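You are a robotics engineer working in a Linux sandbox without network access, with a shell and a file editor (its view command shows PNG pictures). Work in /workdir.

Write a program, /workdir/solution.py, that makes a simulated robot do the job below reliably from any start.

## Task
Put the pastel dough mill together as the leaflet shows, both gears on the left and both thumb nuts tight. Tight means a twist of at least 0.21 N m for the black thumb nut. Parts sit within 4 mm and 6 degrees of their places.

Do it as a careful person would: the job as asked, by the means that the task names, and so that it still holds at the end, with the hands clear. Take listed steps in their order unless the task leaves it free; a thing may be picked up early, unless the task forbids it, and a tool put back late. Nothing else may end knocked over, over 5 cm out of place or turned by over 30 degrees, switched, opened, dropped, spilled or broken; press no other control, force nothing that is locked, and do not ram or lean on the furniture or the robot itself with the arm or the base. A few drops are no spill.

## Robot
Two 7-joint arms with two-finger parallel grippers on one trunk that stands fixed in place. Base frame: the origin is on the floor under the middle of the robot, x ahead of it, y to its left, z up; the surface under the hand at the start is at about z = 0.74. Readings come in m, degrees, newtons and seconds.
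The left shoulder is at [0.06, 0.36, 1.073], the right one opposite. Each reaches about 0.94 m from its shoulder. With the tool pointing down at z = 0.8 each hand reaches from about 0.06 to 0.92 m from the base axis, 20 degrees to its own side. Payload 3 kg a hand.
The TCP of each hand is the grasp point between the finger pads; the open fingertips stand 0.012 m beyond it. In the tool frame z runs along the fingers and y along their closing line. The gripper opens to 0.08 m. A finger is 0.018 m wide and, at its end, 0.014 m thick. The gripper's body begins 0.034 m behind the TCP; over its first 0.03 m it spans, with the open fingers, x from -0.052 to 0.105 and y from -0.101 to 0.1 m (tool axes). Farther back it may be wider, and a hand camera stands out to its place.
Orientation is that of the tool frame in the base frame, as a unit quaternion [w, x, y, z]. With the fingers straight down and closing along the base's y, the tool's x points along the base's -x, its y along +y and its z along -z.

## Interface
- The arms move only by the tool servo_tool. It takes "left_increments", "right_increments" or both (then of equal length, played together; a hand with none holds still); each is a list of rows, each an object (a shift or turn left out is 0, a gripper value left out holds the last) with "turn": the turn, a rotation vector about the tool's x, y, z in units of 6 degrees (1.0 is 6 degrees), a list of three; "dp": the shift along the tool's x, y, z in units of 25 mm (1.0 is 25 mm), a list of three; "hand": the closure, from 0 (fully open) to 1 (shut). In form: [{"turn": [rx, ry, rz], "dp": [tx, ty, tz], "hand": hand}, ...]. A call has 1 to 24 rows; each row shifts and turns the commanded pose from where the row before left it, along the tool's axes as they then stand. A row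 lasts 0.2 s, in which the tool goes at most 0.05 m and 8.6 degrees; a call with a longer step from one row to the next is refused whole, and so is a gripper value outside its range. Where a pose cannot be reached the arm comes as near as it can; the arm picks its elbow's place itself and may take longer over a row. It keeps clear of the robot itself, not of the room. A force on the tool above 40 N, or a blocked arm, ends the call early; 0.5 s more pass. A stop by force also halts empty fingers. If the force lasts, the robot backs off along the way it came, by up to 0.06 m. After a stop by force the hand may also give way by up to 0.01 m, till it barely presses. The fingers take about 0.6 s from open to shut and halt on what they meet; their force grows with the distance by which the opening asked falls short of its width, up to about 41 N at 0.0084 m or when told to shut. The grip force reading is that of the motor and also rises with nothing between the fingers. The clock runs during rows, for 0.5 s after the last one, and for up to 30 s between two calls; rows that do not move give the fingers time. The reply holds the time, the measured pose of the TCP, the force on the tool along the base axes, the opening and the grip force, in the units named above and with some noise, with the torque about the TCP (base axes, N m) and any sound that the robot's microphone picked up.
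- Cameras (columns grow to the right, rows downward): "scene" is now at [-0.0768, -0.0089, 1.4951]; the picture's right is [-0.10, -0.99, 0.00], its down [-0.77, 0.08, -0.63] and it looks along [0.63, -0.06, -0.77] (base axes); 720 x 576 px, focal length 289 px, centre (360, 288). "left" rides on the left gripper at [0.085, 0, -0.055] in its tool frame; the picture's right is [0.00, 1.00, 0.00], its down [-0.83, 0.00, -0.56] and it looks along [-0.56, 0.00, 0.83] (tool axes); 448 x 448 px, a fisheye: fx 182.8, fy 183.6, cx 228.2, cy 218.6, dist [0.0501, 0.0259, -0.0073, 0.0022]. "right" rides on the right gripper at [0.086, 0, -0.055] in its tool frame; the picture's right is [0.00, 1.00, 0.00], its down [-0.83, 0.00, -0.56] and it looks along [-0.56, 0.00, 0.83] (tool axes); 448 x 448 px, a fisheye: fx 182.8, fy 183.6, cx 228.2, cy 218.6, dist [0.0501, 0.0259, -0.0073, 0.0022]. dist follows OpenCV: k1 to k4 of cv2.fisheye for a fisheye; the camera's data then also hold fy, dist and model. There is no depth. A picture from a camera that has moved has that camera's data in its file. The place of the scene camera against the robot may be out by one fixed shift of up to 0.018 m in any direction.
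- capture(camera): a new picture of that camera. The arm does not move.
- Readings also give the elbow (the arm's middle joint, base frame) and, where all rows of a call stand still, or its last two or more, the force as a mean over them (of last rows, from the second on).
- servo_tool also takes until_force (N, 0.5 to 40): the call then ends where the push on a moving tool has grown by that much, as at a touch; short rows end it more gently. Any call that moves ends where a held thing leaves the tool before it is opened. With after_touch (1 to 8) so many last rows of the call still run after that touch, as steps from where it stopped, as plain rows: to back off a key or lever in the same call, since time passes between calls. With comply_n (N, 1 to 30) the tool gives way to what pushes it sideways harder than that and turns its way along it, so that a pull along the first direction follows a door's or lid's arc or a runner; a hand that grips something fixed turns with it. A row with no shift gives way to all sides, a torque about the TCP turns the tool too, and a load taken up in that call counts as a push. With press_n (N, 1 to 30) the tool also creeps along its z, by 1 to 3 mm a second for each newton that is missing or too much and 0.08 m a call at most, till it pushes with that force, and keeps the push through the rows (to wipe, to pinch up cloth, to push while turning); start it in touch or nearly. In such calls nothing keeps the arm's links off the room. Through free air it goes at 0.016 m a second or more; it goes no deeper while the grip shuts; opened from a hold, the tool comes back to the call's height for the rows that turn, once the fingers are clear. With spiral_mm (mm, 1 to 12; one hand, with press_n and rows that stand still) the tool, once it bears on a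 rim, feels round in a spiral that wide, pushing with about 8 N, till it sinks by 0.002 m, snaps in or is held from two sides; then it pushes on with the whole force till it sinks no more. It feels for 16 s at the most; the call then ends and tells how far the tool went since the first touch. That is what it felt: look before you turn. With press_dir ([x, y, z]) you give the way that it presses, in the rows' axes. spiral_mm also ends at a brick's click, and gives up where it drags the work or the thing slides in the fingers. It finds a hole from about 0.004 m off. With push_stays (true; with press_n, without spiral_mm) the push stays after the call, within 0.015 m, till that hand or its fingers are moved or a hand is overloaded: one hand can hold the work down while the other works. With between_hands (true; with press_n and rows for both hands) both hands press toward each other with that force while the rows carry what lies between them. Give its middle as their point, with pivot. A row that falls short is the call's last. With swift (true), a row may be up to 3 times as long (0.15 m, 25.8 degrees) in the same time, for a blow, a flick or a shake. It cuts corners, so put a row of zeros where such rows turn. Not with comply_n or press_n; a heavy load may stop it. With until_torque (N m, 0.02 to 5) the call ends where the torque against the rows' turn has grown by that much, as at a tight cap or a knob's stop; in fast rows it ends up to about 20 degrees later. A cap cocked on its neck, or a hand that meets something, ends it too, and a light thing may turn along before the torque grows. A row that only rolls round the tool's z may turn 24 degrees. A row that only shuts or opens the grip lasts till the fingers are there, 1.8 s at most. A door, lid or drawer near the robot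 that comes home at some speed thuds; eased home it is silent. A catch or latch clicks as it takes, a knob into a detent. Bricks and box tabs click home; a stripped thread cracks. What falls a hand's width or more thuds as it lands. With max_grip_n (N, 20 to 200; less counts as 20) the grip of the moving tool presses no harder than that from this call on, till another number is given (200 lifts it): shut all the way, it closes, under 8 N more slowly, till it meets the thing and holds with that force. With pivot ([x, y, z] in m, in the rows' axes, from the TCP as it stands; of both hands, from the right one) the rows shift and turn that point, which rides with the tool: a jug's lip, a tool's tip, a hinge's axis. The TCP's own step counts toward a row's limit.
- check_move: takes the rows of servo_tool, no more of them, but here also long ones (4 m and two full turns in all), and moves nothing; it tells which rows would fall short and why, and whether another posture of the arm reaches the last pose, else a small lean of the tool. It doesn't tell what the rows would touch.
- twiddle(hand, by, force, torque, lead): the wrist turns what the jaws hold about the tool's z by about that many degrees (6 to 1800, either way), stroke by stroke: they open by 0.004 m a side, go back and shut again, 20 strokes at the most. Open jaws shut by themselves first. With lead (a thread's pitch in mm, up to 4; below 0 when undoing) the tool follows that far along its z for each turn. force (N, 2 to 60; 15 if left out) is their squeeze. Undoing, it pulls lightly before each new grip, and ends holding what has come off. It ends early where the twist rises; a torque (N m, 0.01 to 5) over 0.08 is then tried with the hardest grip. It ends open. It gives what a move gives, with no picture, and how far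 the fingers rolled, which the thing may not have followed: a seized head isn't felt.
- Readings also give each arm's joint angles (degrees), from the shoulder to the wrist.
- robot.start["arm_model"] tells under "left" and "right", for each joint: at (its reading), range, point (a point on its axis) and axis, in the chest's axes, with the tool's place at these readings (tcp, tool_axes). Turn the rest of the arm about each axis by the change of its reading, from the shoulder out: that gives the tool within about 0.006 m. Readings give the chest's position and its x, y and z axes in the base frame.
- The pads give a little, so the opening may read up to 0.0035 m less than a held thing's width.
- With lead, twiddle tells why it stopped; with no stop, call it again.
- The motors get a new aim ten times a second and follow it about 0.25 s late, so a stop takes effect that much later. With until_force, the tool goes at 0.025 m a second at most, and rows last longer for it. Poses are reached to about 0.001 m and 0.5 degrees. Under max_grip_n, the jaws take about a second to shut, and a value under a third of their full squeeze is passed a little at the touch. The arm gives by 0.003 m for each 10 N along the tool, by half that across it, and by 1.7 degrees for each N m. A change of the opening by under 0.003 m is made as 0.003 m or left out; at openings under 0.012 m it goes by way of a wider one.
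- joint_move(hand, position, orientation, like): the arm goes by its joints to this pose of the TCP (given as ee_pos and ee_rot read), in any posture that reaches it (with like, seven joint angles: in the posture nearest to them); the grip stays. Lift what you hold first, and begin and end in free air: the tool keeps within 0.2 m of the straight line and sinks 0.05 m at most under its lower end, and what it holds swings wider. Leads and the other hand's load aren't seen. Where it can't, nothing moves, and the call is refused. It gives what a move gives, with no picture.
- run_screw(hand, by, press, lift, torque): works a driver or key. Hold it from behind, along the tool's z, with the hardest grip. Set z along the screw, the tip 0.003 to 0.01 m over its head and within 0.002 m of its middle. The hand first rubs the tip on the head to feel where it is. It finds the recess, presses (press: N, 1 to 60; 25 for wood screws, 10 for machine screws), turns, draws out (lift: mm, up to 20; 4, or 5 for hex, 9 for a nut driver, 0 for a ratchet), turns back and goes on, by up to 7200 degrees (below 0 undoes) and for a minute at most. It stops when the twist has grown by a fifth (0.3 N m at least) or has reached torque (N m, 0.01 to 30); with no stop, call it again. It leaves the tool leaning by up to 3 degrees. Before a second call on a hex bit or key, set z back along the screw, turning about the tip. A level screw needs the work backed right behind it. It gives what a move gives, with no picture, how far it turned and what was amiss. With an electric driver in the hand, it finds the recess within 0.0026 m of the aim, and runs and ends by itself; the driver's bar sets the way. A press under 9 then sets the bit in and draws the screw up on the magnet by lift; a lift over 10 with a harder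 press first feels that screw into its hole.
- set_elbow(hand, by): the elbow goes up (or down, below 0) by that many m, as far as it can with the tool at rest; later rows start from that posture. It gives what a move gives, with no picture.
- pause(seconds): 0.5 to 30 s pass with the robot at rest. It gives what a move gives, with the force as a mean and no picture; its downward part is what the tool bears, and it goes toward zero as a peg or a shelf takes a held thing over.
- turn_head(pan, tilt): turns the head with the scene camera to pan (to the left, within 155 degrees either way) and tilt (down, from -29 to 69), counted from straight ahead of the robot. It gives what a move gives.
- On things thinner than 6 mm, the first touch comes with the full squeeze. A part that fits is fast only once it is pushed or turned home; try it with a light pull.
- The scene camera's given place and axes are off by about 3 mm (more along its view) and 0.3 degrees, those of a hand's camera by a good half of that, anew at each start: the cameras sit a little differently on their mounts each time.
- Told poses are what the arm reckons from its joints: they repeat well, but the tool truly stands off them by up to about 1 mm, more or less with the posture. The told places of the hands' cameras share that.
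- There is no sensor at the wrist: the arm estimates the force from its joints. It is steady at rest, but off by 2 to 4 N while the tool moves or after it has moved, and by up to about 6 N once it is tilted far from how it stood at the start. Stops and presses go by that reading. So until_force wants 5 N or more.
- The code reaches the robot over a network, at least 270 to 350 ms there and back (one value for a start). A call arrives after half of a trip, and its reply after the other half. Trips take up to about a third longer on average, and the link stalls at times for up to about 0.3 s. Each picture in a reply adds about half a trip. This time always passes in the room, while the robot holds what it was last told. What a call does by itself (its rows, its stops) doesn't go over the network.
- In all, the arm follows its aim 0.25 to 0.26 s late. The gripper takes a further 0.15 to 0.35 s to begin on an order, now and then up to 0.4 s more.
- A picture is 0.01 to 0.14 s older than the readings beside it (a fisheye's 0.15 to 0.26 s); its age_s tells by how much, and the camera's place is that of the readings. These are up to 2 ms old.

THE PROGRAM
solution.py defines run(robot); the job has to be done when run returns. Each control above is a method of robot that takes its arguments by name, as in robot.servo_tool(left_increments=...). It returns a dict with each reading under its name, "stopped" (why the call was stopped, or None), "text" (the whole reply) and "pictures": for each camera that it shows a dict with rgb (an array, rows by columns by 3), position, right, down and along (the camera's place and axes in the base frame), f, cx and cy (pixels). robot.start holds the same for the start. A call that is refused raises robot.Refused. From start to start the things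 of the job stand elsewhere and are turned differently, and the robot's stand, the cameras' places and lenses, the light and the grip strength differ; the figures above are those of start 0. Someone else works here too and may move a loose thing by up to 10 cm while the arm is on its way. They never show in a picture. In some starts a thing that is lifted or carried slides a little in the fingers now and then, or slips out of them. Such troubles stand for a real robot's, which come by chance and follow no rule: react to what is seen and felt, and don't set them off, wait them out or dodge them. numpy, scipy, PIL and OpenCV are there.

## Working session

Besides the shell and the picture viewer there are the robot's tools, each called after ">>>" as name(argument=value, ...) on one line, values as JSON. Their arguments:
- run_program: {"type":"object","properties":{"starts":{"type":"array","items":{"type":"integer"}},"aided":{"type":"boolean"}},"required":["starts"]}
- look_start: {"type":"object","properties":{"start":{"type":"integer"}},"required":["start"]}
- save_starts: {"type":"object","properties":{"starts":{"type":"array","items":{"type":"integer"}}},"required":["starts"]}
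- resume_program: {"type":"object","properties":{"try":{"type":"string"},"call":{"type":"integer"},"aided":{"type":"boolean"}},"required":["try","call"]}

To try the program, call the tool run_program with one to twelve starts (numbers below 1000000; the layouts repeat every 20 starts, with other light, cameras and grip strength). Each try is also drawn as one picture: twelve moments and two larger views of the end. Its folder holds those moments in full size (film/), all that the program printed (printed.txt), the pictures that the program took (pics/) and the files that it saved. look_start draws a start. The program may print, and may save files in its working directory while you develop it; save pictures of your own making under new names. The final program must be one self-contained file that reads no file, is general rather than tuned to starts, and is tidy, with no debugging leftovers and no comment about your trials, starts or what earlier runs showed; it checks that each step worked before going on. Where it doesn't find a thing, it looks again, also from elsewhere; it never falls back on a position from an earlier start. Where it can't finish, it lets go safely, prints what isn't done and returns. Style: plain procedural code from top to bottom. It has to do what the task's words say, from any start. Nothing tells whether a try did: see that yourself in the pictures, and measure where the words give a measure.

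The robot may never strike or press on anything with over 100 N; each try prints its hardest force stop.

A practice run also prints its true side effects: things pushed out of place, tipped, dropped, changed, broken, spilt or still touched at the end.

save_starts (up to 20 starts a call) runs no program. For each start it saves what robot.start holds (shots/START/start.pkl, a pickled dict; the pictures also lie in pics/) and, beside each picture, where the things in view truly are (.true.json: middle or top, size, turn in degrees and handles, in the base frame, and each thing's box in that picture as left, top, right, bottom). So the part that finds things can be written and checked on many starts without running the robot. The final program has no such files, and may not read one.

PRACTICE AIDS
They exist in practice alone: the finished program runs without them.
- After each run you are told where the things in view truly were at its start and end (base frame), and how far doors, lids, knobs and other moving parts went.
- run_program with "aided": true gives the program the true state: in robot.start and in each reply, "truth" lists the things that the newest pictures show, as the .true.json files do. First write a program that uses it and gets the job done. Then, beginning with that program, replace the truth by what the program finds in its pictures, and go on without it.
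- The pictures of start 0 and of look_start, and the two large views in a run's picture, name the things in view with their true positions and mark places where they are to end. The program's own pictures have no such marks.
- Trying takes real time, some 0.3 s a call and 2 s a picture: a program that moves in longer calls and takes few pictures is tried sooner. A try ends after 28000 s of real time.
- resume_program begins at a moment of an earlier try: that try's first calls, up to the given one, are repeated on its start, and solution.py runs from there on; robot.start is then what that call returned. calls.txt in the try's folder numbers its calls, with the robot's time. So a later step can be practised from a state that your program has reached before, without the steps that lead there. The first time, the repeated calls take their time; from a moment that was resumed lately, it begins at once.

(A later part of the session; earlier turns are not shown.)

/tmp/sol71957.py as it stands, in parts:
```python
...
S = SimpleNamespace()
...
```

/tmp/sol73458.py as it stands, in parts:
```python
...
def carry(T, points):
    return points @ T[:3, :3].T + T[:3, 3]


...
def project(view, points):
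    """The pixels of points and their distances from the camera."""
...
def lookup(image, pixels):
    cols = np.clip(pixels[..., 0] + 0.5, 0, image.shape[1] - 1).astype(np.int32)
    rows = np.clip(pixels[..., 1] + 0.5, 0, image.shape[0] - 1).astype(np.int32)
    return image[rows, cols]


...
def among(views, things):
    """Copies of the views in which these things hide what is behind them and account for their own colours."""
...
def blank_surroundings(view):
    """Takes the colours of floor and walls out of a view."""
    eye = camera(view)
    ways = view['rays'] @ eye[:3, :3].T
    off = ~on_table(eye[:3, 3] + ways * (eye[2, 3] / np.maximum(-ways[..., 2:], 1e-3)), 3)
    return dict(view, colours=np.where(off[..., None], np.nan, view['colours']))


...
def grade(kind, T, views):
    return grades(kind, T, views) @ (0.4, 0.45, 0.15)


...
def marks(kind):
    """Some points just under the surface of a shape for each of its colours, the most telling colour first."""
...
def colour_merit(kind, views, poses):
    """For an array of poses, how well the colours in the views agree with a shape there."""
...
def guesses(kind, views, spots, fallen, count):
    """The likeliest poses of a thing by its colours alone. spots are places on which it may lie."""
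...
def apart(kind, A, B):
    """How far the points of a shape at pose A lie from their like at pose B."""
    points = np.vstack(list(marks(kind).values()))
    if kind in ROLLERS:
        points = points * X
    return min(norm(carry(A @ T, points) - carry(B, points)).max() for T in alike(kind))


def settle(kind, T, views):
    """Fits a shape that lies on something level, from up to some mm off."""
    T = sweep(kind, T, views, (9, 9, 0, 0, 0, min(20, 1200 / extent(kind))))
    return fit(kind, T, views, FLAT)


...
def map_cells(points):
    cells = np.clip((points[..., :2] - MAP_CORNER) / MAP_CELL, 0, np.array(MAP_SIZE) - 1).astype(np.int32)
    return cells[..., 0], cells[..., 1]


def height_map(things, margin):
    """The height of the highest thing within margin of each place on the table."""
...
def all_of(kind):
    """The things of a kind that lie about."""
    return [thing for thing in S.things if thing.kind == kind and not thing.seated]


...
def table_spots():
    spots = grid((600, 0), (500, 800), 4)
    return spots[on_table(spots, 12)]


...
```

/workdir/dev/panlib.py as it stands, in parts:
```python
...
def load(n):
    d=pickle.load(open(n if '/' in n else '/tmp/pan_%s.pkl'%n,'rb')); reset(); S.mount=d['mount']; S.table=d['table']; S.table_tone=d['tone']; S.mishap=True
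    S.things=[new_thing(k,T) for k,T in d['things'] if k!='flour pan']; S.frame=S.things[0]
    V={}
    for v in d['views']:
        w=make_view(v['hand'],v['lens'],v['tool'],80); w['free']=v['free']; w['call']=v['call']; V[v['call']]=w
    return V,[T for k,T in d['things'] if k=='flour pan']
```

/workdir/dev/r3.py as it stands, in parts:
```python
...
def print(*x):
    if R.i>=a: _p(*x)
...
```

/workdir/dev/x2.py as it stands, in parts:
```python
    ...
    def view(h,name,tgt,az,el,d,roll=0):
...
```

```bash
cd /workdir && cat src/g_grasps.py src/i_job.py
```

```text
# ---------------------------------------------------------------- choosing a grasp

# For each part: its width in the fingers, heights of the grasp over its foot, shifts toward the hand's camera.
FITTING_HOLDS = {
    'flour pan': (56, (20,), (14, 20, 26)),
    'bottom bearing': (21, (19,), (0,)),
    'spacer block': (21, (37,), (0,)),
    'top bearing': (14, (38, 40.5), (0,)),
    'plain roller': (40, (0, 4), range(-26, 51, 8)),
    'hand wheel roller': (40, (0, 4), range(-26, 51, 8)),
    'top plate': (58, (5, 14), (0, -10, 10, -20, 20)),
    'thumb nut': (31, (23,), (0,)),
}


def suits(kind, grasp, width):
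    """Whether the hand, at this pose in a part's frame, meets the part with its pads alone."""
    points = carry(inv(grasp), cloud(kind, 2.0))
    return not inside(PALM + WRIST, points - 3 * Z).any() and not inside(fingers(width + 2), points - 1.5 * Z).any()


@lru_cache(None)
def fitting_holds(kind):
    """Grasps from above with which a part can go into the frame: (cost, tool pose in the part's frame, width)."""
    width, heights, shifts = FITTING_HOLDS[kind]
    leans = (0,) if kind == 'thumb nut' else (0, -8, 8, -16, 16, -24, 24)
    yaws = range(0, 360, 30 if kind == 'top bearing' else 180)
    holds = [(abs(lean) / 8 + abs(x) / 20 + (z - heights[0]) / 6 + (yaw % 180 > 0),
              shift(z=z) @ turn(yaw * Z) @ DOWN @ shift(x) @ turn(lean * Y), width)
             for z, x, lean, yaw in product(heights, shifts, leans, yaws)]
    return [hold for hold in holds if suits(kind, *hold[1:])]


def pinches(kind):
    """Where the fingers can close on a part: (cost, a pose in the part's frame with y along their line, width)."""
    centre = shift(z={'top bearing': 11, 'thumb nut': 18.5}.get(kind, middle(kind)[2]))
    if kind in BLOCKS:
        found = [(0, centre, 21), (1, centre @ turn(90 * Z), 36), (1, centre @ turn(90 * X), 2 * middle(kind)[2])]
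        stem = [(2, shift(z=34) @ turn(yaw * Z), 14) for yaw in range(0, 180, 30)]
        return found[:2] + stem if kind == 'top bearing' else found
    reach = {'top plate': 80, 'thumb nut': 0}.get(kind, 40)
    found = [(abs(x) / 20, shift(x) @ centre, FITTING_HOLDS[kind][0]) for x in range(-reach, reach + 1, 20)]
    for x, s in product((0, -20, 20), (-1, 1)) if kind == 'flour pan' else ():
        found += [(2 + abs(x) / 20, shift(x, 26 * s, 11) @ turn(90 * X), 22), (5, shift(x, 26.5 * s, 18), 2)]
    return found


@lru_cache(None)
def moving_holds(kind):
    """Grasps from all sides, for standing a part up or for taking it to a better place."""
    leans = range(-32, 33, 8) if kind in ROLLERS + ('top plate',) else range(0, 360, 8)
    holds = []
    for (cost, pinch, width), flip, lean, back in product(pinches(kind), (0, 180), leans, (0, 4, 8, 11)):
        grasp = pinch @ turn(flip * Z) @ DOWN @ turn(lean * Y) @ shift(z=-back)
        for cost_down, _, _ in ways_down(kind, inv(grasp))[:1] if suits(kind, grasp, width) else ():
            holds.append((cost + cost_down + back / 8, grasp, width))
    return holds


def stances(part):
    """Poses that all describe the part as it lies, each with a cost."""
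    T = part.pose
    if part.kind in ROLLERS:
        level = T @ turn(-np.degrees(np.arctan2(T[2, 1], T[2, 2])) * X)
        return [(abs(roll) / 12, level @ turn(roll * X)) for roll in (0, -8, 8, -16, 16, -24, 24)]
    if nut_on_its_side(part):
        T = T @ turn(np.degrees(np.arctan2(T[2, 1], T[2, 0])) * Z)
        return [(0, T), (0, T @ turn(180 * Z))]
    return [(0, T @ A) for A in alike(part.kind)]


def way_in(T):
    """The way back from a grasp: as nearly straight up as the fingers allow."""
    way = Z - T[2, 1] * T[:3, 1]
    return way / norm(way)


def passes(kind, pose, T, width):
    """Whether the open hand gets past the part itself on its way to a grasp."""
    return all(suits(kind, inv(pose) @ shift(*back * way_in(T)) @ T, width - 6) for back in (0, 12, 24, 36))


def can_grasp(heights, plan, T):
    """Whether the hand has room to come down open to the pose T, and to shut there."""
    stages = [(0, plan.opening), (20, plan.opening), (50, plan.opening), (0, plan.width)]
    return all(headroom(heights, arm_points(plan.hand, shift(*back * way_in(T)) @ T, width)) > 1.2
               for back, width in stages)


def drop_at(heights, hand, T, width):
    """How far above the pose T the hand has to let go."""
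    return max(0, 2 - headroom(heights, arm_points(hand, T, width + 8)))


def ways_down(kind, grip):
    """The ways to let go of a part so held: (cost, its pose in the fingers, its pose at rest). Upright costs least.
    The flat pan falls onto its foot from a steep slant."""
    found, points = [], cloud(kind, 4.0)
    turns = alike(kind)[::6] if kind == 'thumb nut' else alike(kind)
    for lying, A in product(ways_to_lie(kind, True), turns):
        at_rest = shift(*-carry(lying @ A, middle(kind))[:2]) @ lying @ A
        tips = [tip * (at_rest @ inv(grip))[:3, 1] for tip in (0, -6, 6, -12, 12)]
        if kind == 'flour pan' and lying[2, 2] == 1:
            tips += [tip * axis for tip, axis in product((-30, 30, -45, 45, -60, 60), (X, Y))]
        for tip in tips:
            pose = turn(tip) @ at_rest
            if (pose @ inv(grip))[2, 2] < -0.55:
                edge = points[carry(pose, points)[:, 2].argmin()]
                pose = resting(kind, shift(*carry(at_rest, edge) - carry(pose, edge)) @ pose)
                T = pose @ inv(grip)
                if carry(T, hand_points(50))[:, 2].min() > 1:
                    cost = 10 * (1 - lying[2, 2]) + min(norm(tip) / 6, 2 + norm(tip) / 60) + 6 * max(0.8 + T[2, 2], 0)
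                    found.append((cost, pose, at_rest))
    return sorted(found, key=lambda way: way[0])


def grasps(part, holds, skew=0, aside=0, most_strain=MOST_STRAIN):
    """The grasps among holds that an arm could make on the part as it lies. Where the hand has missed twice, it goes
    no more. With skew or aside, the fingers come down more nearly level, that many degrees off square and that many
    mm off the middle, and pull the part straight as they shut."""
    found, places = [], {hand: tool(hand)[:2, 3] for hand in SIDE}
    for (stance_cost, pose), (hold_cost, hold, width) in product(stances(part), holds):
        T = pose @ hold
        if T[2, 2] > -0.55:
            continue
        if skew or aside:
            roll = np.clip(np.degrees(np.arctan2(T[2, 1], -T[2, 2])), -10, 10)
            T = spun(T @ turn(roll * X), T[:3, 3], skew) @ shift(y=aside)
        misses = sum(norm(B[:3, 3] - T[:3, 3]) < 8 and abs(B[:3, 1] @ T[:3, 1]) > 0.97 for B in S.misses)
        for hand in SIDE if abs(T[2, 1]) < 0.6 else ():
            effort = strain(hand, T) + 2.5 * misses ** 2
            if effort < most_strain:
                cost = hold_cost + stance_cost + effort + norm(places[hand] - T[:2, 3]) / 1500 + 3 * (1 + T[2, 2])
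                found.append(SimpleNamespace(cost=cost, hand=hand, pose=pose, hold=hold, grasp=inv(pose) @ T, then=[],
                                             width=width, span=width + 2 * abs(aside) + abs(skew) / 4))
    return found


def first_workable(part, plans):
    """The cheapest plan that leaves the hand room round the part and that the arm can carry out."""
    tight, wide = (height_map(without(S.things, part), margin) for margin in (3, 9))
    roomy = []
    for plan in sorted(plans, key=lambda plan: plan.cost):
        T = plan.pose @ plan.grasp
        for heights, play, cost in ((wide, 10, 0), (tight, 8, 1.5), (tight, 4, 3)) if len(roomy) < 60 else ():
            plan.opening = min(80, plan.span + 2 * play)
            if can_grasp(heights, plan, T) and passes(part.kind, plan.pose, T, plan.opening):
                plan.cost += cost
                roomy.append(plan)
                break
    for plan in sorted(roomy, key=lambda plan: plan.cost)[:20]:
        T = plan.pose @ plan.grasp
        park(OTHER[plan.hand])
        if within_reach(plan.hand, [shift(z=150) @ T, T, shift(z=150) @ T] + plan.then):
            return plan
    return None


def plan_fitting(part, step):
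    """A grasp with which the part can go straight to its seat."""
    tight, wide = (height_map(without(S.things, part), margin) for margin in (2, 6))
    drops, plans = {}, []
    for plan in grasps(part, fitting_holds(part.kind)):
        T, key = S.frame.pose @ step.seat @ shift(z=step.thread) @ plan.hold, (plan.hand, id(plan.hold))
        if key not in drops:
            drops[key] = [drop_at(heights, plan.hand, T, plan.width) for heights in (tight, wide)]
        drop, wary_drop = drops[key]
        effort = max(strain(plan.hand, T @ turn(roll * Z)) for roll in {0, FIRST_TURN * bool(step.thread)})
        if drop < step.slack - 1 and effort < MOST_STRAIN:
            plan.cost += effort + 2 * (wary_drop > step.slack)
            plan.then = [shift(z=max(drop, 190 - T[2, 3])) @ T, shift(z=drop) @ T]
            plans.append(plan)
    return first_workable(part, plans)


def plan_moving(part):
    """A grasp with which the part can be set down elsewhere, as nearly upright as may be."""
    skews = (0, 12, -12) if extent(part.kind) > 100 else (0, 12, -12, 24, -24)
    offsets = [(skew, 0) for skew in skews] + list(product((0, 8, -8), (4, -4, 8, -8)))
    for most_strain, (skew, aside) in product((MOST_STRAIN, UTMOST_STRAIN), offsets):
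        plan = first_workable(part, grasps(part, moving_holds(part.kind), skew, aside, most_strain))
        if plan:
            return plan
    return None


# ---------------------------------------------------------------- the job

def step(kind, x, y, z, yaw, entry, slack, thread=0.0):
    """A part's seat in the frame, how high above it the way gets narrow, how high above it the part may be let go,
    and how far it has to be screwed down."""
    return SimpleNamespace(kind=kind, seat=shift(x, y, z) @ turn(yaw * Z), entry=entry, slack=slack, thread=thread)


STEPS = [
    step('flour pan', 0, 0, 8, -90, 3, 2),
    step('bottom bearing', 0, 75, 40, 0, 88, 73),
    step('bottom bearing', 0, -75, 40, 0, 88, 73),
    step('hand wheel roller', 0, 0, 62, -90, 7, 4),
    step('spacer block', 0, 75, 62, 0, 66, 51),
    step('spacer block', 0, -75, 62, 0, 66, 51),
    step('plain roller', 0, 0, 104, -90, 7, 4),
    step('top bearing', 0, 75, 104, 0, 24, 9),
    step('top bearing', 0, -75, 104, 0, 24, 9),
    step('top plate', 0, 0, 128, -90, 19, 3),
    step('thumb nut', -22, 75, 136, 0, 0, 3.5, 7.5),
    step('thumb nut', 22, -75, 136, 0, 0, 3.5, 7.5),
]


def report(setback):
    print('At %.0f s, %s.' % (S.read['clock'], setback))


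def do_step(step):
    """Has several goes at a step. Tells whether it is done."""
    shaken, S.barred, S.misses = bool(S.missing), [], []
    for _ in range(20):
        try:
            if shaken:
                recover()
            shaken = False
            if fit_part(step):
                return True
        except Setback as setback:
            report(setback)
            shaken = True
    return False


def wind_up():
    """Sets down what is held, at worst on what lies under it, and takes both hands clear."""
    for attempt in range(4):
        try:
            if S.held and attempt < 2:
                set_aside()
            elif S.held:
                hand = S.held.hand
                ease(hand, resting(S.held.kind, tool(hand) @ S.held.grip) @ inv(S.held.grip), 3)
                let_go(tool(hand) @ S.held.grip)
            raise_hands()
            for hand in SIDE:
                park(hand)
            return
        except Setback as setback:
            report(setback)


def run(robot):
    S.robot, S.read, S.held, S.mishap = robot, dict(robot.start), None, False
    S.frame, S.things, S.missing = new_thing('frame'), [], [new_thing(kind) for kind in STOCK]
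    S.rays, S.table_tone, S.shut, S.barred, S.misses = {}, {}, {}, [], []
    S.mount = {hand: inv(tool(hand)) @ told_pose(robot.start['pictures'][hand]) for hand in SIDE}
    to_do = list(STEPS)
    try:
        search(find_workplace())
        while to_do and do_step(to_do[0]):
            to_do.pop(0)
    except Setback as setback:
        report(setback)
    wind_up()
    print('Not done: ' + ', '.join(step.kind for step in to_do) if to_do else 'The mill is together.')
```

```bash
cd /workdir && cat src/h_handling.py; cat /tmp/a8.py; cat dev/panlib.py; cat dev/h_drop2.py; cat dev/h_drop.py; cat dev/log.py
```

```text
# ---------------------------------------------------------------- handling the parts

PROBES = [(0, 0), (0, 0), (1.2, 0), (-1.2, 0), (0, 1), (0, -1), (2.4, 0), (-2.4, 0),
          (1.2, 1.2), (-1.2, -1.2), (1.2, -1.2), (-1.2, 1.2), (3.6, 0), (-3.6, 0)]


def pick_up(part, plan):
    """Looks at the part from its side and again just before the hand goes down, and takes it."""
    hand, part.pose = plan.hand, plan.pose
    T = part.pose @ plan.grasp
    views = [look_from(hand, T @ turn(np.copysign(90, polar(hand, T)[2]) * Z))]
    set_opening(hand, plan.opening)
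    views.append(look_from(hand, shift(*80 * way_in(T)) @ T))
    if not recheck(views, part):
        raise Setback('not everything lies where it was seen')
    T = part.pose @ plan.grasp
    S.misses.append(T)
    if not can_grasp(height_map(without(S.things, part), 2), plan, T):
        raise Setback('the hand has no room at the %s' % part.kind)
    for back, stride in ((50, 5), (12, 5), (4, 4), (0, 2)):
        if not ease(hand, shift(*back * way_in(T)) @ T, stride):
            lose(part)
            raise Setback('the hand touched something on its way to the %s' % part.kind)
    shut = set_opening(hand, 0)
    views = among([look(hand)], without(S.things, part))
    T = views[0]['tool']
    squared = part.pose @ plan.grasp @ inv(plan.hold)
    centred = T @ shift(y=-(inv(T) @ squared @ plan.hold)[1, 3]) @ inv(T) @ squared
    pose = fit(part.kind, centred, views, (0.01, 0.5, 1, 0.01, 0.01, 3), about=T)
    if not shut or abs(opening(hand) - plan.width) > 4 or grade(part.kind, pose, views) < 0.25 - allowance(part):
        lose(part)
        raise Setback('the fingers did not get the %s as planned' % part.kind)
    S.misses.pop()
    part.hand, part.width, part.grip = hand, opening(hand), inv(T) @ pose
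    S.things, S.held = without(S.things, part), part


def check_grip(view):
    """Brings the grip up to date where the held part has slid down or turned between the pads."""
    part, views, T = S.held, among([view], S.things), view['tool']
    about = T @ turn(np.degrees(np.arctan2(-T[2, 0], -T[2, 2])) * Y)
    by_stem = part.kind == 'top bearing' and part.width < 17
    slid = sweep(part.kind, T @ part.grip, views, (0, 0, 7, 0, 0, 21 * by_stem), about)
    slid = fit(part.kind, slid, views, (0.01, 0.3, 3, 0.01, 0.01, 5 if by_stem else 1), about=about)
    turned = sweep(part.kind, slid, views, (7, 0, 7, 0, min(28, 2100 / extent(part.kind)), 0), about)
    turned = fit(part.kind, turned, views, (3, 0.3, 3, 0.1, 5, 1), about=about)
    scores = [grade(part.kind, pose, views) for pose in (T @ part.grip, slid, turned)]
    best = np.argmax(scores - np.array([0, 0.03, 0.12]))
    part.grip = inv(T) @ (T @ part.grip, slid, turned)[best]
    if best == 2 and extent(part.kind) < 100:
        raise Setback('the %s has turned in the fingers' % part.kind)


def let_go(pose):
    """Opens the fingers a little; the part is then expected at this pose."""
    part, S.held = S.held, None
    part.pose = pose
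    S.things.append(part)
    set_opening(part.hand, part.width + 8)


def set_aside():
    """Sets the held part down on a free spot, upright if it can, and turned so that it is easy to take again."""
    part, hand = S.held, S.held.hand
    spots = grid((600, 0), (400, 600), 20)
    spots = spots[on_table(spots, 50 + extent(part.kind) / 2)]
    near, far, room = (height_map(S.things, margin) for margin in (8, 30, 135))
    spots = spots[near[map_cells(spots)] == 0]
    costs = 4.0 * (room[map_cells(spots)] > 0) + 4 * (room[map_cells(spots)] > 47)
    costs += np.abs(norm(spots[:, :2] - tool(hand)[:2, 3]) - 100) / 50
    costs += np.abs(norm(spots[:, :2] - (60, 360 * SIDE[hand])) - 560) / 70
    for _, lying, at_rest in ways_down(part.kind, part.grip)[:4]:
        options = []
        for k, yaw in product(np.argsort(costs)[:400], range(0, 360, 30)):
            place = shift(*spots[k]) @ turn(yaw * Z)
            pose = place @ lying
            T = pose @ inv(part.grip)
            if (len(options) < 80 and strain(hand, T) < 2
                    and not far[map_cells(carry(pose, cloud(part.kind, 4.0)))].any()
                    and headroom(near, arm_points(hand, T, part.width + 8)) > 0.5):
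                askew = angle(pose[:3, 0], -Y) if part.kind in ROLLERS else abs(polar(hand, T)[2] + 45 * SIDE[hand])
                options.append((costs[k] + strain(hand, T) + askew / 22, place, T))
        for _, place, T in sorted(options, key=lambda option: option[0])[:12]:
            if within_reach(hand, [shift(z=100) @ T, T]):
                travel(hand, T)
                if ease(hand, shift(z=5) @ T):
                    ease(hand, shift(z=-2) @ T, 1.5)
                return let_go(place @ at_rest)
    raise Setback('there is no free spot for the %s' % part.kind)


def aim_at_seat(step, views):
    """Takes a new view of the frame and the held part, and gives the pose of the seat as the camera sees it."""
    part = S.held
    view = look(part.hand)
    check_grip(view)
    seated = [thing for thing in S.things if thing.seated]
    views += among([view], seated + [new_thing(part.kind, view['tool'] @ part.grip)])
    frame = fit('frame', S.frame.pose, views[-2:], (2, 2, 1, 0.1, 0.1, 0.5), about=S.frame.pose @ step.seat)
    return frame @ step.seat


def start_thread(hand):
    """Turns the held nut a little under a light push. Tells whether it then withstands a light pull."""
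    height = tool(hand)[2, 3]
    call('servo_tool', **{hand + '_increments': [{'turn': [0, 0, FIRST_TURN / 36]}] * 6}, press_n=5)
    ease(hand, shift(z=7) @ tool(hand), 1)
    return tool(hand)[2, 3] < height + 2


def lower_into(step):
    """Lowers the held part into its seat, feeling for the way in if it meets a rim. Gives the pose of the seat."""
    part, hand, views = S.held, S.held.hand, []
    heights = height_map(S.things, 2)
    travel(hand, S.frame.pose @ step.seat @ inv(part.grip))
    for probe in [None] + PROBES:
        seat = aim_at_seat(step, views)
        goal = seat @ shift(z=step.thread) @ inv(part.grip)
        drop = drop_at(heights, hand, S.frame.pose @ step.seat @ inv(seat) @ goal, part.width)
        askew = norm(part.grip[:2, 2]) > 0.06 or norm(part.grip[:2, 3]) > 2.5 or part.grip[2, 3] > 29
        if drop > step.slack or (askew and part.kind == 'thumb nut'):
            raise Setback('the %s has slid too far in the fingers' % part.kind)
        if probe is None:
            heights_over_seat = tool(hand)[2, 3] - goal[2, 3], step.entry + 10
            if not all(ease(hand, shift(z=height) @ goal) for height in heights_over_seat):
                raise Setback('the %s touched something above its seat' % part.kind)
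            continue
        goal = shift(*seat[:3, :3] @ np.r_[probe, 0]) @ goal
        end = drop or -4
        stages = [(step.entry + 6, 5), (step.entry + 3, 3), (max(step.entry - 6, end), 1)]
        stages += [(end + 8, 5), (end, 2)] if step.entry - 6 > end else []
        all(ease(hand, shift(z=height) @ goal, stride) for height, stride in stages)
        if tool(hand)[2, 3] - goal[2, 3] < step.slack and (not step.thread or start_thread(hand)):
            return seat
        follow(hand, line(tool(hand), shift(z=goal[2, 3] + step.entry + 10 - tool(hand)[2, 3]) @ tool(hand), 6, 2))
    raise Setback('the %s does not go into its seat' % part.kind)


def round_nut(hand, seat, roll):
    """The tool pose in which the fingers stand round a nut on its stud."""
    return from_polar(hand, *polar(hand, seat @ DOWN)[:2], roll, 164)


def nip_up(hand, seat):
    """Gives a nut a slow last turn, with a grip that slips before the thread is at risk. Tells the greatest twist
    that the nut bore over three readings on end."""
    roll = np.clip(polar(hand, tool(hand))[2], LAST_TURN - 100, 100)
    if not (ease(hand, round_nut(hand, seat, roll)) and set_opening(hand, 0, max_grip_n=NUT_GRIP)):
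        raise Setback('the fingers did not get round the thumb nut')
    rows = {hand + '_increments': [{'turn': [0, 0, 0.25]}] * 2}
    twists = [call('servo_tool', **rows)[hand + '_wrist_torque'][2] for _ in range(LAST_TURN // 3)]
    set_opening(hand, 48, max_grip_n=200)
    unloaded = call('pause', seconds=0.5)[hand + '_wrist_torque'][2]
    return np.convolve(twists, np.ones(3) / 3, 'valid').max() - unloaded


def tighten(nut, seat):
    """Turns a nut down on its stud till it is tight, taking it afresh for each spell of turning."""
    hand = nut.hand
    if norm(tool(hand)[:3, 3] - seat[:3, 3]) > 45:
        look_from(hand, round_nut(hand, seat, 0))
        set_opening(hand, 48)
        if not ease(hand, round_nut(hand, seat, 0)):
            raise Setback('the hand touched something on its way to the thumb nut')
    for _ in range(8):
        stopped = call('twiddle', hand=hand, by=1800, force=15, torque=STOP_TWIST, lead=NUT_PITCH)['stopped'] or ''
        ease(hand, round_nut(hand, seat, polar(hand, tool(hand))[2]))
        views = among([look(hand)], without(S.things, nut))
        pose = sweep(nut.kind, seat @ shift(z=3.5), views, (0, 0, 7, 0, 0, 0))
        nut.pose = fit(nut.kind, pose, views, (0.05, 0.05, 3, 0.1, 0.1, 0.1))
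        if 'hold nothing' in stopped or grade(nut.kind, nut.pose, views) < 0.3:
            lose(nut)
            S.mishap = True
            raise Setback('the thumb nut has left its stud')
        twist = nip_up(hand, seat) if 'torque asked for' in stopped else 0
        if twist >= TIGHT_TWIST:
            print('The thumb nut bears a twist of %.2f N m.' % twist)
            return
    raise Setback('the thumb nut does not come tight')


def check_seat(part, seat):
    """Looks at a part from all round to see that it sits in its seat."""
    views = among(look_round(part.hand, seat[:3, 3], 170), without(S.things, part))
    aside = sweep(part.kind, seat, views, (4, 0, 4, 0, 4, 0), seat @ shift(*middle(part.kind)))
    poses = [fit(part.kind, pose, views, (3, 3, 3, 1, 1, 2)) for pose in (seat, aside)]
    scores = [grade(part.kind, pose, views) for pose in poses]
    part.pose = right_way_round(part.kind, poses[int(scores[1] > scores[0] + 0.04)], views)
    if max(scores) < 0.45:
        lose(part)
        S.mishap = True
        raise Setback('the %s is not in its seat' % part.kind)
    if apart(part.kind, part.pose, seat) > 4:
        raise Setback('the %s sits askew' % part.kind)
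    part.pose, part.seated = seat, True


def make_room(parts):
    """Sets one of these parts down in a better way, or else takes a loose thing out of the hand's way."""
    loose = [thing for thing in S.things if not thing.seated and thing.kind not in FIXTURES + (parts[0].kind,)]
    near = [thing for thing in loose if min(gap(thing, other) for other in parts + [S.frame]) < 90]
    near.sort(key=lambda thing: (thing.moves, -carry(thing.pose, cloud(thing.kind, 4.0))[:, 2].max()))
    for thing in sorted(parts + near, key=lambda thing: thing.moves // 4):
        plan = plan_moving(thing)
        if plan:
            thing.moves += 1
            pick_up(thing, plan)
            return set_aside()
    for part in parts:
        lose(part)
    raise Setback('no %s can be got hold of' % parts[0].kind)


def fit_part(step):
    """One go at a step. Tells whether it is done; if not, room has been made for the next go."""
    seat = S.frame.pose @ step.seat
    parts = all_of(step.kind)
    if not parts:
        raise Setback('no %s is to be seen' % step.kind)
    parts.sort(key=lambda part: norm((part.pose - seat)[:3, 3]))
    parts = [part for part in parts if norm((part.pose - seat)[:2, 3]) < 15] or parts
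    for part in parts:
        fell_in = apart(part.kind, part.pose, seat @ shift(z=step.thread / 2)) < 4 + step.thread / 2
        if fell_in and part.kind != 'flour pan':
            part.hand = nearer_hand(seat[:3, 3])
        else:
            plan = plan_fitting(part, step)
            if not plan:
                continue
            pick_up(part, plan)
            seat = lower_into(step)
            let_go(seat @ shift(z=step.thread))
        if step.thread:
            tighten(part, seat)
        check_seat(part, S.frame.pose @ step.seat)
        return True
    make_room(parts)
    return False


def raise_hands():
    for hand in SIDE:
        if tool(hand)[2, 3] < 200:
            if S.shut.get(hand):
                set_opening(hand, opening(hand) + 8)
            follow(hand, line(tool(hand), shift(z=200 - tool(hand)[2, 3]) @ tool(hand), 20, 2))


def recover():
    """Frees the hands after a setback and finds out where things are."""
    if S.held:
        set_aside()
    raise_hands()
    for hand in SIDE:
        untwist(hand)
    take_stock()
exec(open('/workdir/dev/panlib.py').read())
k='flour pan'; flip=shift(z=22)@turn(180*X)
def row(name,T,vs):
    keep=list(S.things); p=new_thing(k); S.missing=[p]; t0=time.time(); search(vs); S.things=keep
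    if S.missing: print(name,'NOT FOUND'); return
    a=among(vs,S.things)
    print(name,'off %.0f flipped-off %.0f'%(apart(k,p.pose,T),apart(k,p.pose@flip,T)),'g%.2f'%grade(k,p.pose,a),'ev %.0f'%floor_evidence(p.pose,a),'%.0fs'%(time.time()-t0),flush=True)
fs=sorted(glob.glob('runs/039*/pan*.pkl'),key=lambda f:f[-5])
for f in fs[int(sys.argv[1])::2]:
    if f[-11:] in('30/pan3.pkl','38/pan0.pkl'): continue
    V,P=load(f); vs=list(V.values())
    row(f[-11:-4]+' r',P[0],vs[:3])
    if len(vs)>3: row(f[-11:-4]+' s',P[0],vs[3:])
if sys.argv[1]=='0':
    V,P=load('035'); row('seat',S.frame.pose@STEPS[0].seat,[V[c] for c in (32,34,36)]); row('seat s',S.frame.pose@STEPS[0].seat,[V[c] for c in sorted(V)[:6]])
else:
    V,P=load('037'); row('rib',S.frame.pose@STEPS[0].seat,[V[c] for c in (34,36,38)])
exec(open('/workdir/dev/off.py').read())
def load(n):
    d=pickle.load(open(n if '/' in n else '/tmp/pan_%s.pkl'%n,'rb')); reset(); S.mount=d['mount']; S.table=d['table']; S.table_tone=d['tone']; S.mishap=True
    S.things=[new_thing(k,T) for k,T in d['things'] if k!='flour pan']; S.frame=S.things[0]
    V={}
    for v in d['views']:
        w=make_view(v['hand'],v['lens'],v['tool'],80); w['free']=v['free']; w['call']=v['call']; V[v['call']]=w
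    return V,[T for k,T in d['things'] if k=='flour pan']


# ---- development only: lets a large part fall several times on its way
DROPS = {'flour pan': 4}
STEPS[:] = STEPS[:1]
_follow, _lower, _do, _pick, _rng, _due = follow, lower_into, do_step, pick_up, [], [False, None]
class _Drop(Exception): pass
def _at(T):
    A = inv(S.frame.pose) @ T
    return '%.0f,%.0f,%.0f up%.1f,%.1f,%.1f' % (*A[:3, 3], *A[2, :3])
def do_step(step):
    if not _rng: _rng.append(np.random.default_rng(int(S.robot.start['left_ee_pos'][0] * 1e4)))
    for k in range(DROPS.get(step.kind, 0), -1, -1):
        _due[0] = k > 0
        try: r = _do(step); print('==', step.kind, r, '%.0f' % S.read['clock']); return r
        except _Drop: pass
def pick_up(part, plan):
    if _due[1] is not None and (part.kind in DROPS or not plan.then):
        print('  ', part.kind[:5], _at(plan.pose), 'fit' if plan.then else 'move w%.0f/%.0f ln%.0f' % (plan.width, plan.span, angle(-Z, (plan.pose @ plan.grasp)[:3, 2])))
    _pick(part, plan)
def lower_into(step):
    if not _due[0]: return _lower(step)
    part, hand, rng = S.held, S.held.hand, _rng[0]
    goal = S.frame.pose @ step.seat @ inv(part.grip)
    caught = []
    globals()['follow'] = lambda h, poses, **o: caught.append(poses) or True
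    try: travel(hand, goal)
    finally: globals()['follow'] = _follow
    poses = caught[0][:-3]; n = len(poses)
    mode = rng.choice(['way', 'way', 'tilt', 'over', 'over'])
    if mode == 'over':
        _follow(hand, poses); k = rng.integers(1, 12)
        poses = line(tool(hand), goal, 5, 2)[:k] + []
        poses += [poses[-1]] * 2; k = len(poses) - 1
    else:
        k = rng.integers(max(2, n // 4), n)
        if mode == 'tilt':
            k = max(2, n // 3); _follow(hand, poses[:k])
            A = shift(z=max(0, 150 - tool(hand)[2, 3]) + 30) @ tool(hand); _follow(hand, line(tool(hand), A, 20, 5))
            poses = line(A, A @ turn((rng.uniform(-30, 30), rng.uniform(-25, 25), 0)), 20, 6); poses += [poses[-1]] * 2; k = len(poses) - 1
    if k > 20: _follow(hand, poses[:k - 20]); poses, k = poses[k - 20:], 20
    rows = rows_through([tool(hand)] + poses[:k + 1]) + [{}] * 2
    for row in rows[max(k - 2, 0):]: row['hand'] = 1 - (part.width + 4) / 80
    S.held = None; call('servo_tool', **{hand + '_increments': rows}); S.shut[hand] = False
    part.pose, S.mishap = tool(hand) @ part.grip, True; S.missing.append(part); _due[1] = 1
    print('%.0f drop' % S.read['clock'], mode, _at(part.pose))
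    raise _Drop()
def report(setback): print('   %.0f %s' % (S.read['clock'], str(setback)[:40]))


# ---- development only: drops every small part once on its way
STEPS = [s for s in STEPS if s.kind in BLOCKS + ('thumb nut', 'top plate')]
_follow, _lower, _do, _rng, _due = follow, lower_into, do_step, [], [False, False]
def do_step(step):
    _due[0] = step.kind != 'top plate'; t0 = S.read['clock']
    r = _do(step); print('==', step.kind, r, '%.0f' % (S.read['clock'] - t0)); return r
def lower_into(step):
    _due[1] = _due[0]
    try: return _lower(step)
    finally: _due[1] = False
def follow(hand, poses, **options):
    if not _due[1]: return _follow(hand, poses, **options)
    _due[:] = False, False
    if not _rng: _rng.append(np.random.default_rng(int(S.robot.start['left_ee_pos'][0] * 1e4)))
    ok = [k for k in range(2, min(len(poses), 23)) if (np.abs((inv(S.frame.pose) @ poses[k])[:2, 3]) - (62, 115)).max() > 45]
    if not ok: return _follow(hand, poses, **options)
    k = _rng[0].choice(ok); part = S.held
    rows = rows_through([tool(hand)] + poses[:k + 1]) + [{}] * 2
    for row in rows[max(k - 2, 0):]: row['hand'] = 1 - (part.width + 16) / 80
    S.held = None; call('servo_tool', **{hand + '_increments': rows}); S.shut[hand] = False
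    part.pose, S.mishap = tool(hand) @ part.grip, True; S.missing.append(part)
    raise Setback('drop')
def tighten(nut, seat): pass
_cs = check_seat
def check_seat(part, seat):
    if part.kind != 'thumb nut': return _cs(part, seat)
    part.seated = True; raise_hands()
def report(setback):
    if str(setback) != 'drop': print('%.0f %s' % (S.read['clock'], str(setback)[:50]))


# ---- development only: logs every reply
import pickle as _pk, time as _tm
_run = run
def run(robot):
    f = open('log.pkl', 'wb')
    def strip(r):
        r = dict(r); r['pictures'] = {c: {k: v for k, v in p.items() if k != 'rgb'} for c, p in (r.get('pictures') or {}).items()}
        return r
    _pk.dump(('start', {}, strip(robot.start)), f)
    class W:
        start = robot.start; Refused = robot.Refused
        def __getattr__(s, n):
            def g(**kw):
                try: r = getattr(robot, n)(**kw)
                except robot.Refused as e:
                    _pk.dump((n, kw, str(e)), f); f.flush(); raise
                _pk.dump((n, kw, strip(r)), f); f.flush(); return r
            return g
    t0, c0 = _tm.time(), _tm.process_time()
    try: _run(W())
    finally: print('real %.0f cpu %.0f' % (_tm.time() - t0, _tm.process_time() - c0))
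```

```bash
cd /workdir && cat > /tmp/a9.py <<'EOF'
exec(open('/workdir/dev/panlib.py').read())
k='flour pan'
def share(kind,T,views):
    points = carry(T, np.vstack(list(marks(kind).values())))
    sights = [(view['free'], *project(view, points)) for view in views]
    return max(np.mean(distance < lookup(free, pixels)) for free, pixels, distance in sights)
for f,sl in (('runs/039_start30/pan0.pkl',slice(0,3)),('runs/039_start23/pan0.pkl',slice(3,99)),('runs/039_start30/pan2.pkl',slice(0,3)),('runs/039_start36/pan0.pkl',slice(3,99)),('runs/039_start36/pan1.pkl',slice(3,99))):
    V,P=load(f); vs=list(V.values())[sl]
    views = among([blank_surroundings(view) for view in vs], S.things)
    spots = table_spots()
    spots = spots[height_map(all_of('leaflet'), 8)[map_cells(spots)] == 0]
    tops = spots + height_map(S.things, 0)[map_cells(spots)][:, None] * Z
    spots = np.vstack([spots, tops[tops[:, 2] > 0]])
    poses = guesses(k, views, spots, True, 3)
    print(f,'true g %.2f share %.2f merit %.2f'%(grade(k,P[0],views),share(k,P[0],views),colour_merit(k,views,P[0])), np.round(P[0][:3,3]), np.round(P[0][2,:3],2))
    for T in poses:
        A=settle(k,T,views)
        print('   merit %.2f share %.2f -> g %.2f share %.2f off %.0f up'%(colour_merit(k,views,T),share(k,T,views),grade(k,A,views),share(k,A,views),apart(k,A,P[0])),np.round(A[2,:3],2),np.round(A[:3,3]))
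EOF
python3 /tmp/a9.py 2>&1 | cut -c1-130 | head -120
```

```text
runs/039_start30/pan0.pkl true g 0.50 share 1.00 merit 0.39 [500. 371.  55.] [1. 0. 0.]
   merit 0.56 share 1.00 -> g 0.33 share 1.00 off 59 up [-1.  0.  0.] [507. 345.  55.]
   merit 0.55 share 1.00 -> g 0.48 share 1.00 off 58 up [-1.  0.  0.] [499. 349.  55.]
   merit 0.57 share 1.00 -> g 0.34 share 1.00 off 58 up [-1.  0.  0.] [507. 343.  55.]
   merit 0.51 share 0.60 -> g 0.56 share 0.60 off 331 up [ 0.  1. -0.] [726. 481.  28.]
   merit 0.43 share 1.00 -> g 0.31 share 1.00 off 365 up [0. 1. 0.] [746. 486.  28.]
runs/039_start23/pan0.pkl true g 0.39 share 1.00 merit 0.16 [606. 510.  55.] [1. 0. 0.]
   merit 0.32 share 1.00 -> g 0.32 share 1.00 off 279 up [-0. -0.  1.] [663. 712.   0.]
   merit 0.34 share 0.52 -> g 0.23 share 0.46 off 376 up [ 0. -0.  1.] [933. 430.   0.]
   merit 0.32 share 1.00 -> g 0.29 share 1.00 off 253 up [ 0. -0.  1.] [646. 690.   0.]
   merit 0.37 share 0.98 -> g 0.31 share 0.98 off 57 up [-1.  0.  0.] [645. 549.  55.]
   merit 0.35 share 1.00 -> g 0.29 share 1.00 off 32 up [-1. -0. -0.] [631. 529.  55.]
   merit 0.35 share 1.00 -> g 0.32 share 1.00 off 55 up [-1.  0.  0.] [638. 551.  55.]
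   merit 0.36 share 0.33 -> g 0.41 share 0.19 off 355 up [-0.  1.  0.] [866. 409.  28.]
   merit 0.30 share 1.00 -> g 0.22 share 1.00 off 193 up [ 0.  1. -0.] [644. 623.  28.]
   merit 0.29 share 1.00 -> g 0.23 share 1.00 off 185 up [ 0.  1. -0.] [654. 631.  28.]
   merit 0.33 share 1.00 -> g 0.26 share 1.00 off 251 up [ 0. -0. -1.] [661. 715.  22.]
   merit 0.34 share 0.35 -> g 0.25 share 0.25 off 387 up [ 0. -0. -1.] [896. 411.  22.]
   merit 0.32 share 1.00 -> g 0.20 share 1.00 off 226 up [-0. -0. -1.] [635. 702.  22.]
   merit 0.34 share 0.23 -> g 0.27 share 0.15 off 348 up [-0.17 -0.    0.98] [876. 403.  10.]
   merit 0.34 share 0.42 -> g 0.20 share 0.27 off 374 up [-0.17 -0.    0.98] [918. 416.  10.]
   merit 0.34 share 0.42 -> g 0.20 share 0.29 off 373 up [-0.17 -0.    0.98] [926. 414.  10.]
   merit 0.34 share 1.00 -> g 0.27 share 1.00 off 216 up [-0.37  0.    0.93] [624. 661.  21.]
   merit 0.33 share 0.27 -> g 0.30 share 0.27 off 356 up [-0.37  0.    0.93] [341. 642.  21.]
   merit 0.27 share 1.00 -> g 0.25 share 1.00 off 159 up [-0.37 -0.    0.93] [652. 612.  21.]
   merit 0.34 share 0.40 -> g 0.19 share 0.27 off 378 up [-0.    0.24  0.97] [916. 414.   7.]
   merit 0.34 share 0.31 -> g 0.20 share 0.35 off 383 up [-0.    0.24  0.97] [918. 420.   7.]
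   merit 0.34 share 0.31 -> g 0.21 share 0.29 off 378 up [-0.    0.24  0.97] [911. 416.   7.]
   merit 0.34 share 0.50 -> g 0.23 share 0.46 off 367 up [-0.    0.47  0.88] [906. 424.  13.]
   merit 0.34 share 0.38 -> g 0.16 share 0.21 off 378 up [-0.    0.47  0.88] [900. 413.  13.]
   merit 0.34 share 0.48 -> g 0.17 share 0.38 off 375 up [-0.    0.47  0.88] [934. 421.  13.]
   merit 0.29 share 1.00 -> g 0.14 share 1.00 off 167 up [-0.    0.69  0.72] [641. 629.  19.]
   merit 0.29 share 1.00 -> g 0.20 share 1.00 off 160 up [-0.    0.69  0.72] [637. 606.  19.]
   merit 0.34 share 1.00 -> g 0.27 share 1.00 off 232 up [-0.    0.69  0.72] [674. 660.  19.]
runs/039_start30/pan2.pkl true g 0.61 share 1.00 merit 0.91 [500. 360.   0.] [0. 0. 1.]
   merit 0.94 share 1.00 -> g 0.64 share 1.00 off 2 up [-0. -0.  1.] [499. 358.  -0.]
   merit 0.94 share 1.00 -> g 0.64 share 1.00 off 2 up [-0.  0.  1.] [499. 358.  -0.]
   merit 0.94 share 1.00 -> g 0.64 share 1.00 off 2 up [-0.  0.  1.] [499. 358.  -0.]
   merit 0.81 share 1.00 -> g 0.21 share 1.00 off 123 up [-1. -0. -0.] [497. 349.  55.]
   merit 0.80 share 1.00 -> g 0.22 share 1.00 off 124 up [-1.  0. -0.] [496. 351.  55.]
   merit 0.80 share 1.00 -> g 0.22 share 1.00 off 122 up [-1. -0.  0.] [503. 372.  55.]
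   merit 0.92 share 1.00 -> g 0.30 share 1.00 off 64 up [-0.  1.  0.] [503. 357.  28.]
   merit 0.91 share 1.00 -> g 0.33 share 1.00 off 55 up [0. 1. 0.] [485. 359.  28.]
   merit 0.92 share 1.00 -> g 0.31 share 1.00 off 63 up [-0.  1. -0.] [504. 360.  28.]
   merit 0.94 share 1.00 -> g 0.55 share 1.00 off 57 up [-0. -0. -1.] [500. 357.  22.]
   merit 0.94 share 1.00 -> g 0.55 share 1.00 off 58 up [ 0.  0. -1.] [500. 357.  22.]
   merit 0.93 share 1.00 -> g 0.55 share 1.00 off 58 up [-0.  0. -1.] [500. 357.  22.]
   merit 0.92 share 1.00 -> g 0.53 share 1.00 off 19 up [-0.17 -0.    0.98] [502. 361.  10.]
   merit 0.89 share 1.00 -> g 0.58 share 1.00 off 20 up [-0.17  0.    0.98] [497. 355.  10.]
   merit 0.92 share 1.00 -> g 0.58 share 1.00 off 19 up [-0.17  0.    0.98] [501. 361.  10.]
   merit 0.85 share 1.00 -> g 0.49 share 1.00 off 41 up [-0.37 -0.    0.93] [500. 363.  21.]
   merit 0.81 share 1.00 -> g 0.47 share 1.00 off 41 up [-0.37 -0.    0.93] [501. 353.  21.]
   merit 0.79 share 1.00 -> g 0.49 share 1.00 off 41 up [-0.37 -0.    0.93] [500. 355.  21.]
   merit 0.92 share 1.00 -> g 0.63 share 1.00 off 14 up [0.   0.24 0.97] [496. 359.   7.]
   merit 0.93 share 1.00 -> g 0.66 share 1.00 off 13 up [-0.    0.24  0.97] [502. 359.   7.]
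   merit 0.93 share 1.00 -> g 0.66 share 1.00 off 13 up [-0.    0.24  0.97] [502. 359.   7.]
   merit 0.90 share 1.00 -> g 0.44 share 1.00 off 27 up [-0.    0.47  0.88] [499. 358.  13.]
   merit 0.91 share 1.00 -> g 0.60 share 1.00 off 25 up [-0.    0.47  0.88] [505. 359.  13.]
   merit 0.90 share 1.00 -> g 0.44 share 1.00 off 27 up [-0.    0.47  0.88] [499. 358.  13.]
   merit 0.90 share 1.00 -> g 0.55 share 1.00 off 38 up [-0.    0.69  0.72] [506. 359.  19.]
   merit 0.86 share 1.00 -> g 0.47 share 1.00 off 38 up [-0.    0.69  0.72] [490. 358.  19.]
   merit 0.86 share 1.00 -> g 0.42 share 1.00 off 41 up [-0.    0.69  0.72] [503. 358.  19.]
runs/039_start36/pan0.pkl true g 0.62 share 0.65 merit 0.38 [514. 610.  55.] [-1.  0.  0.]
   merit 0.47 share 1.00 -> g 0.40 share 1.00 off 150 up [0. 0. 1.] [543. 658.  -0.]
   merit 0.44 share 1.00 -> g 0.46 share 1.00 off 145 up [-0.  0.  1.] [529. 659.  -0.]
   merit 0.44 share 1.00 -> g 0.39 share 1.00 off 144 up [0. 0. 1.] [546. 657.   0.]
   merit 0.53 share 0.67 -> g 0.63 share 0.62 off 70 up [-1.  0. -0.] [543. 605.  55.]
   merit 0.53 share 0.62 -> g 0.63 share 0.62 off 25 up [-1. -0.  0.] [522. 612.  55.]
   merit 0.52 share 0.62 -> g 0.55 share 0.60 off 36 up [-1. -0.  0.] [515. 618.  55.]
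   merit 0.58 share 0.90 -> g 0.60 share 0.90 off 122 up [-0.  1.  0.] [520. 642.  28.]
   merit 0.56 share 0.94 -> g 0.46 share 0.94 off 110 up [-0.  1.  0.] [522. 621.  28.]
   merit 0.59 share 0.92 -> g 0.56 share 0.92 off 122 up [0. 1. 0.] [535. 630.  28.]
   merit 0.45 share 1.00 -> g 0.35 share 1.00 off 144 up [ 0.  0. -1.] [546. 663.  22.]
   merit 0.43 share 1.00 -> g 0.38 share 1.00 off 148 up [ 0.  0. -1.] [539. 665.  22.]
   merit 0.46 share 1.00 -> g 0.51 share 1.00 off 122 up [-0.  0. -1.] [528. 644.  22.]
   merit 0.45 share 1.00 -> g 0.32 share 1.00 off 152 up [-0.17  0.    0.98] [544. 657.  10.]
   merit 0.42 share 1.00 -> g 0.34 share 1.00 off 130 up [-0.17 -0.    0.98] [527. 645.  10.]
   merit 0.42 share 0.90 -> g 0.33 share 0.88 off 157 up [-0.17 -0.    0.98] [537. 672.  10.]
   merit 0.43 share 0.85 -> g 0.45 share 0.88 off 114 up [-0.37  0.    0.93] [518. 653.  21.]
   merit 0.42 share 1.00 -> g 0.35 share 1.00 off 111 up [-0.37  0.    0.93] [530. 623.  21.]
   merit 0.45 share 1.00 -> g 0.23 share 1.00 off 133 up [-0.37 -0.    0.93] [554. 630.  21.]
   merit 0.46 share 1.00 -> g 0.28 share 0.98 off 150 up [-0.    0.24  0.97] [543. 655.   7.]
   merit 0.46 share 1.00 -> g 0.28 share 0.98 off 150 up [-0.    0.24  0.97] [543. 656.   7.]
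   merit 0.44 share 1.00 -> g 0.19 share 1.00 off 138 up [0.   0.24 0.97] [560. 625.   7.]
   merit 0.45 share 0.98 -> g 0.45 share 0.98 off 119 up [0.   0.47 0.88] [523. 632.  13.]
   merit 0.44 share 0.94 -> g 0.43 share 0.92 off 153 up [-0.    0.47  0.88] [529. 667.  13.]
   merit 0.46 share 0.98 -> g 0.30 share 0.94 off 140 up [-0.    0.47  0.88] [532. 651.  13.]
   merit 0.49 share 0.90 -> g 0.53 share 0.90 off 130 up [0.   0.69 0.72] [523. 646.  19.]
   merit 0.49 share 0.92 -> g 0.52 share 0.90 off 131 up [0.   0.69 0.72] [523. 646.  19.]
   merit 0.46 share 0.92 -> g 0.40 share 0.90 off 139 up [0.   0.69 0.72] [548. 639.  19.]
runs/039_start36/pan1.pkl true g 0.64 share 1.00 merit 0.66 [470. 606.  28.] [ 0. -1.  0.]
   merit 0.68 share 1.00 -> g 0.47 share 1.00 off 85 up [0. 0. 1.] [470. 639.   0.]
   merit 0.69 share 1.00 -> g 0.47 share 1.00 off 100 up [-0.  0.  1.] [468. 649.  -0.]
   merit 0.68 share 1.00 -> g 0.48 share 1.00 off 101 up [-0.  0.  1.] [466. 652.  -0.]
   merit 0.68 share 0.92 -> g 0.46 share 0.85 off 109 up [-1. -0.  0.] [483. 573.  55.]
   merit 0.65 share 0.83 -> g 0.47 share 0.85 off 122 up [-1.  0. -0.] [461. 583.  55.]
   merit 0.67 share 0.85 -> g 0.43 share 0.83 off 107 up [-1.  0. -0.] [493. 585.  55.]
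   merit 0.76 share 1.00 -> g 0.49 share 1.00 off 43 up [-0.  1. -0.] [488. 609.  28.]
   merit 0.76 share 1.00 -> g 0.44 share 1.00 off 42 up [ 0.  1. -0.] [490. 596.  28.]
   merit 0.73 share 1.00 -> g 0.50 share 1.00 off 73 up [-0.  1. -0.] [455. 609.  28.]
   merit 0.70 share 1.00 -> g 0.43 share 1.00 off 81 up [ 0. -0. -1.] [458. 645.  22.]
   merit 0.69 share 1.00 -> g 0.45 share 1.00 off 93 up [ 0.  0. -1.] [469. 641.  22.]
   merit 0.70 share 1.00 -> g 0.44 share 1.00 off 91 up [ 0.  0. -1.] [469. 642.  22.]
   merit 0.70 share 1.00 -> g 0.44 share 1.00 off 83 up [-0.17 -0.    0.98] [462. 632.  10.]
   merit 0.71 share 1.00 -> g 0.45 share 1.00 off 87 up [-0.17  0.    0.98] [462. 638.  10.]
   merit 0.72 share 1.00 -> g 0.45 share 1.00 off 86 up [-0.17  0.    0.98] [462. 638.  10.]
   merit 0.70 share 1.00 -> g 0.43 share 1.00 off 83 up [-0.37 -0.    0.93] [465. 609.  21.]
   merit 0.71 share 1.00 -> g 0.40 share 1.00 off 93 up [-0.37  0.    0.93] [457. 623.  21.]
   merit 0.72 share 1.00 -> g 0.46 share 1.00 off 81 up [-0.37  0.    0.93] [464. 604.  21.]
   merit 0.70 share 1.00 -> g 0.51 share 1.00 off 94 up [0.   0.24 0.97] [470. 635.   7.]
   merit 0.71 share 1.00 -> g 0.47 share 1.00 off 90 up [-0.    0.24  0.97] [462. 625.   7.]
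   merit 0.70 share 1.00 -> g 0.51 share 1.00 off 94 up [-0.    0.24  0.97] [470. 635.   7.]
   merit 0.70 share 1.00 -> g 0.49 share 1.00 off 93 up [-0.    0.47  0.88] [460. 630.  13.]
   merit 0.70 share 1.00 -> g 0.52 share 1.00 off 88 up [-0.    0.47  0.88] [468. 618.  13.]
   merit 0.70 share 1.00 -> g 0.44 share 1.00 off 79 up [0.   0.47 0.88] [473. 629.  13.]
   merit 0.72 share 1.00 -> g 0.45 share 1.00 off 86 up [-0.    0.69  0.72] [466. 622.  19.]
   merit 0.73 share 1.00 -> g 0.46 share 1.00 off 85 up [-0.    0.69  0.72] [468. 611.  19.]
   merit 0.68 share 1.00 -> g 0.49 share 1.00 off 47 up [0.   0.69 0.72] [468. 623.  19.]
```

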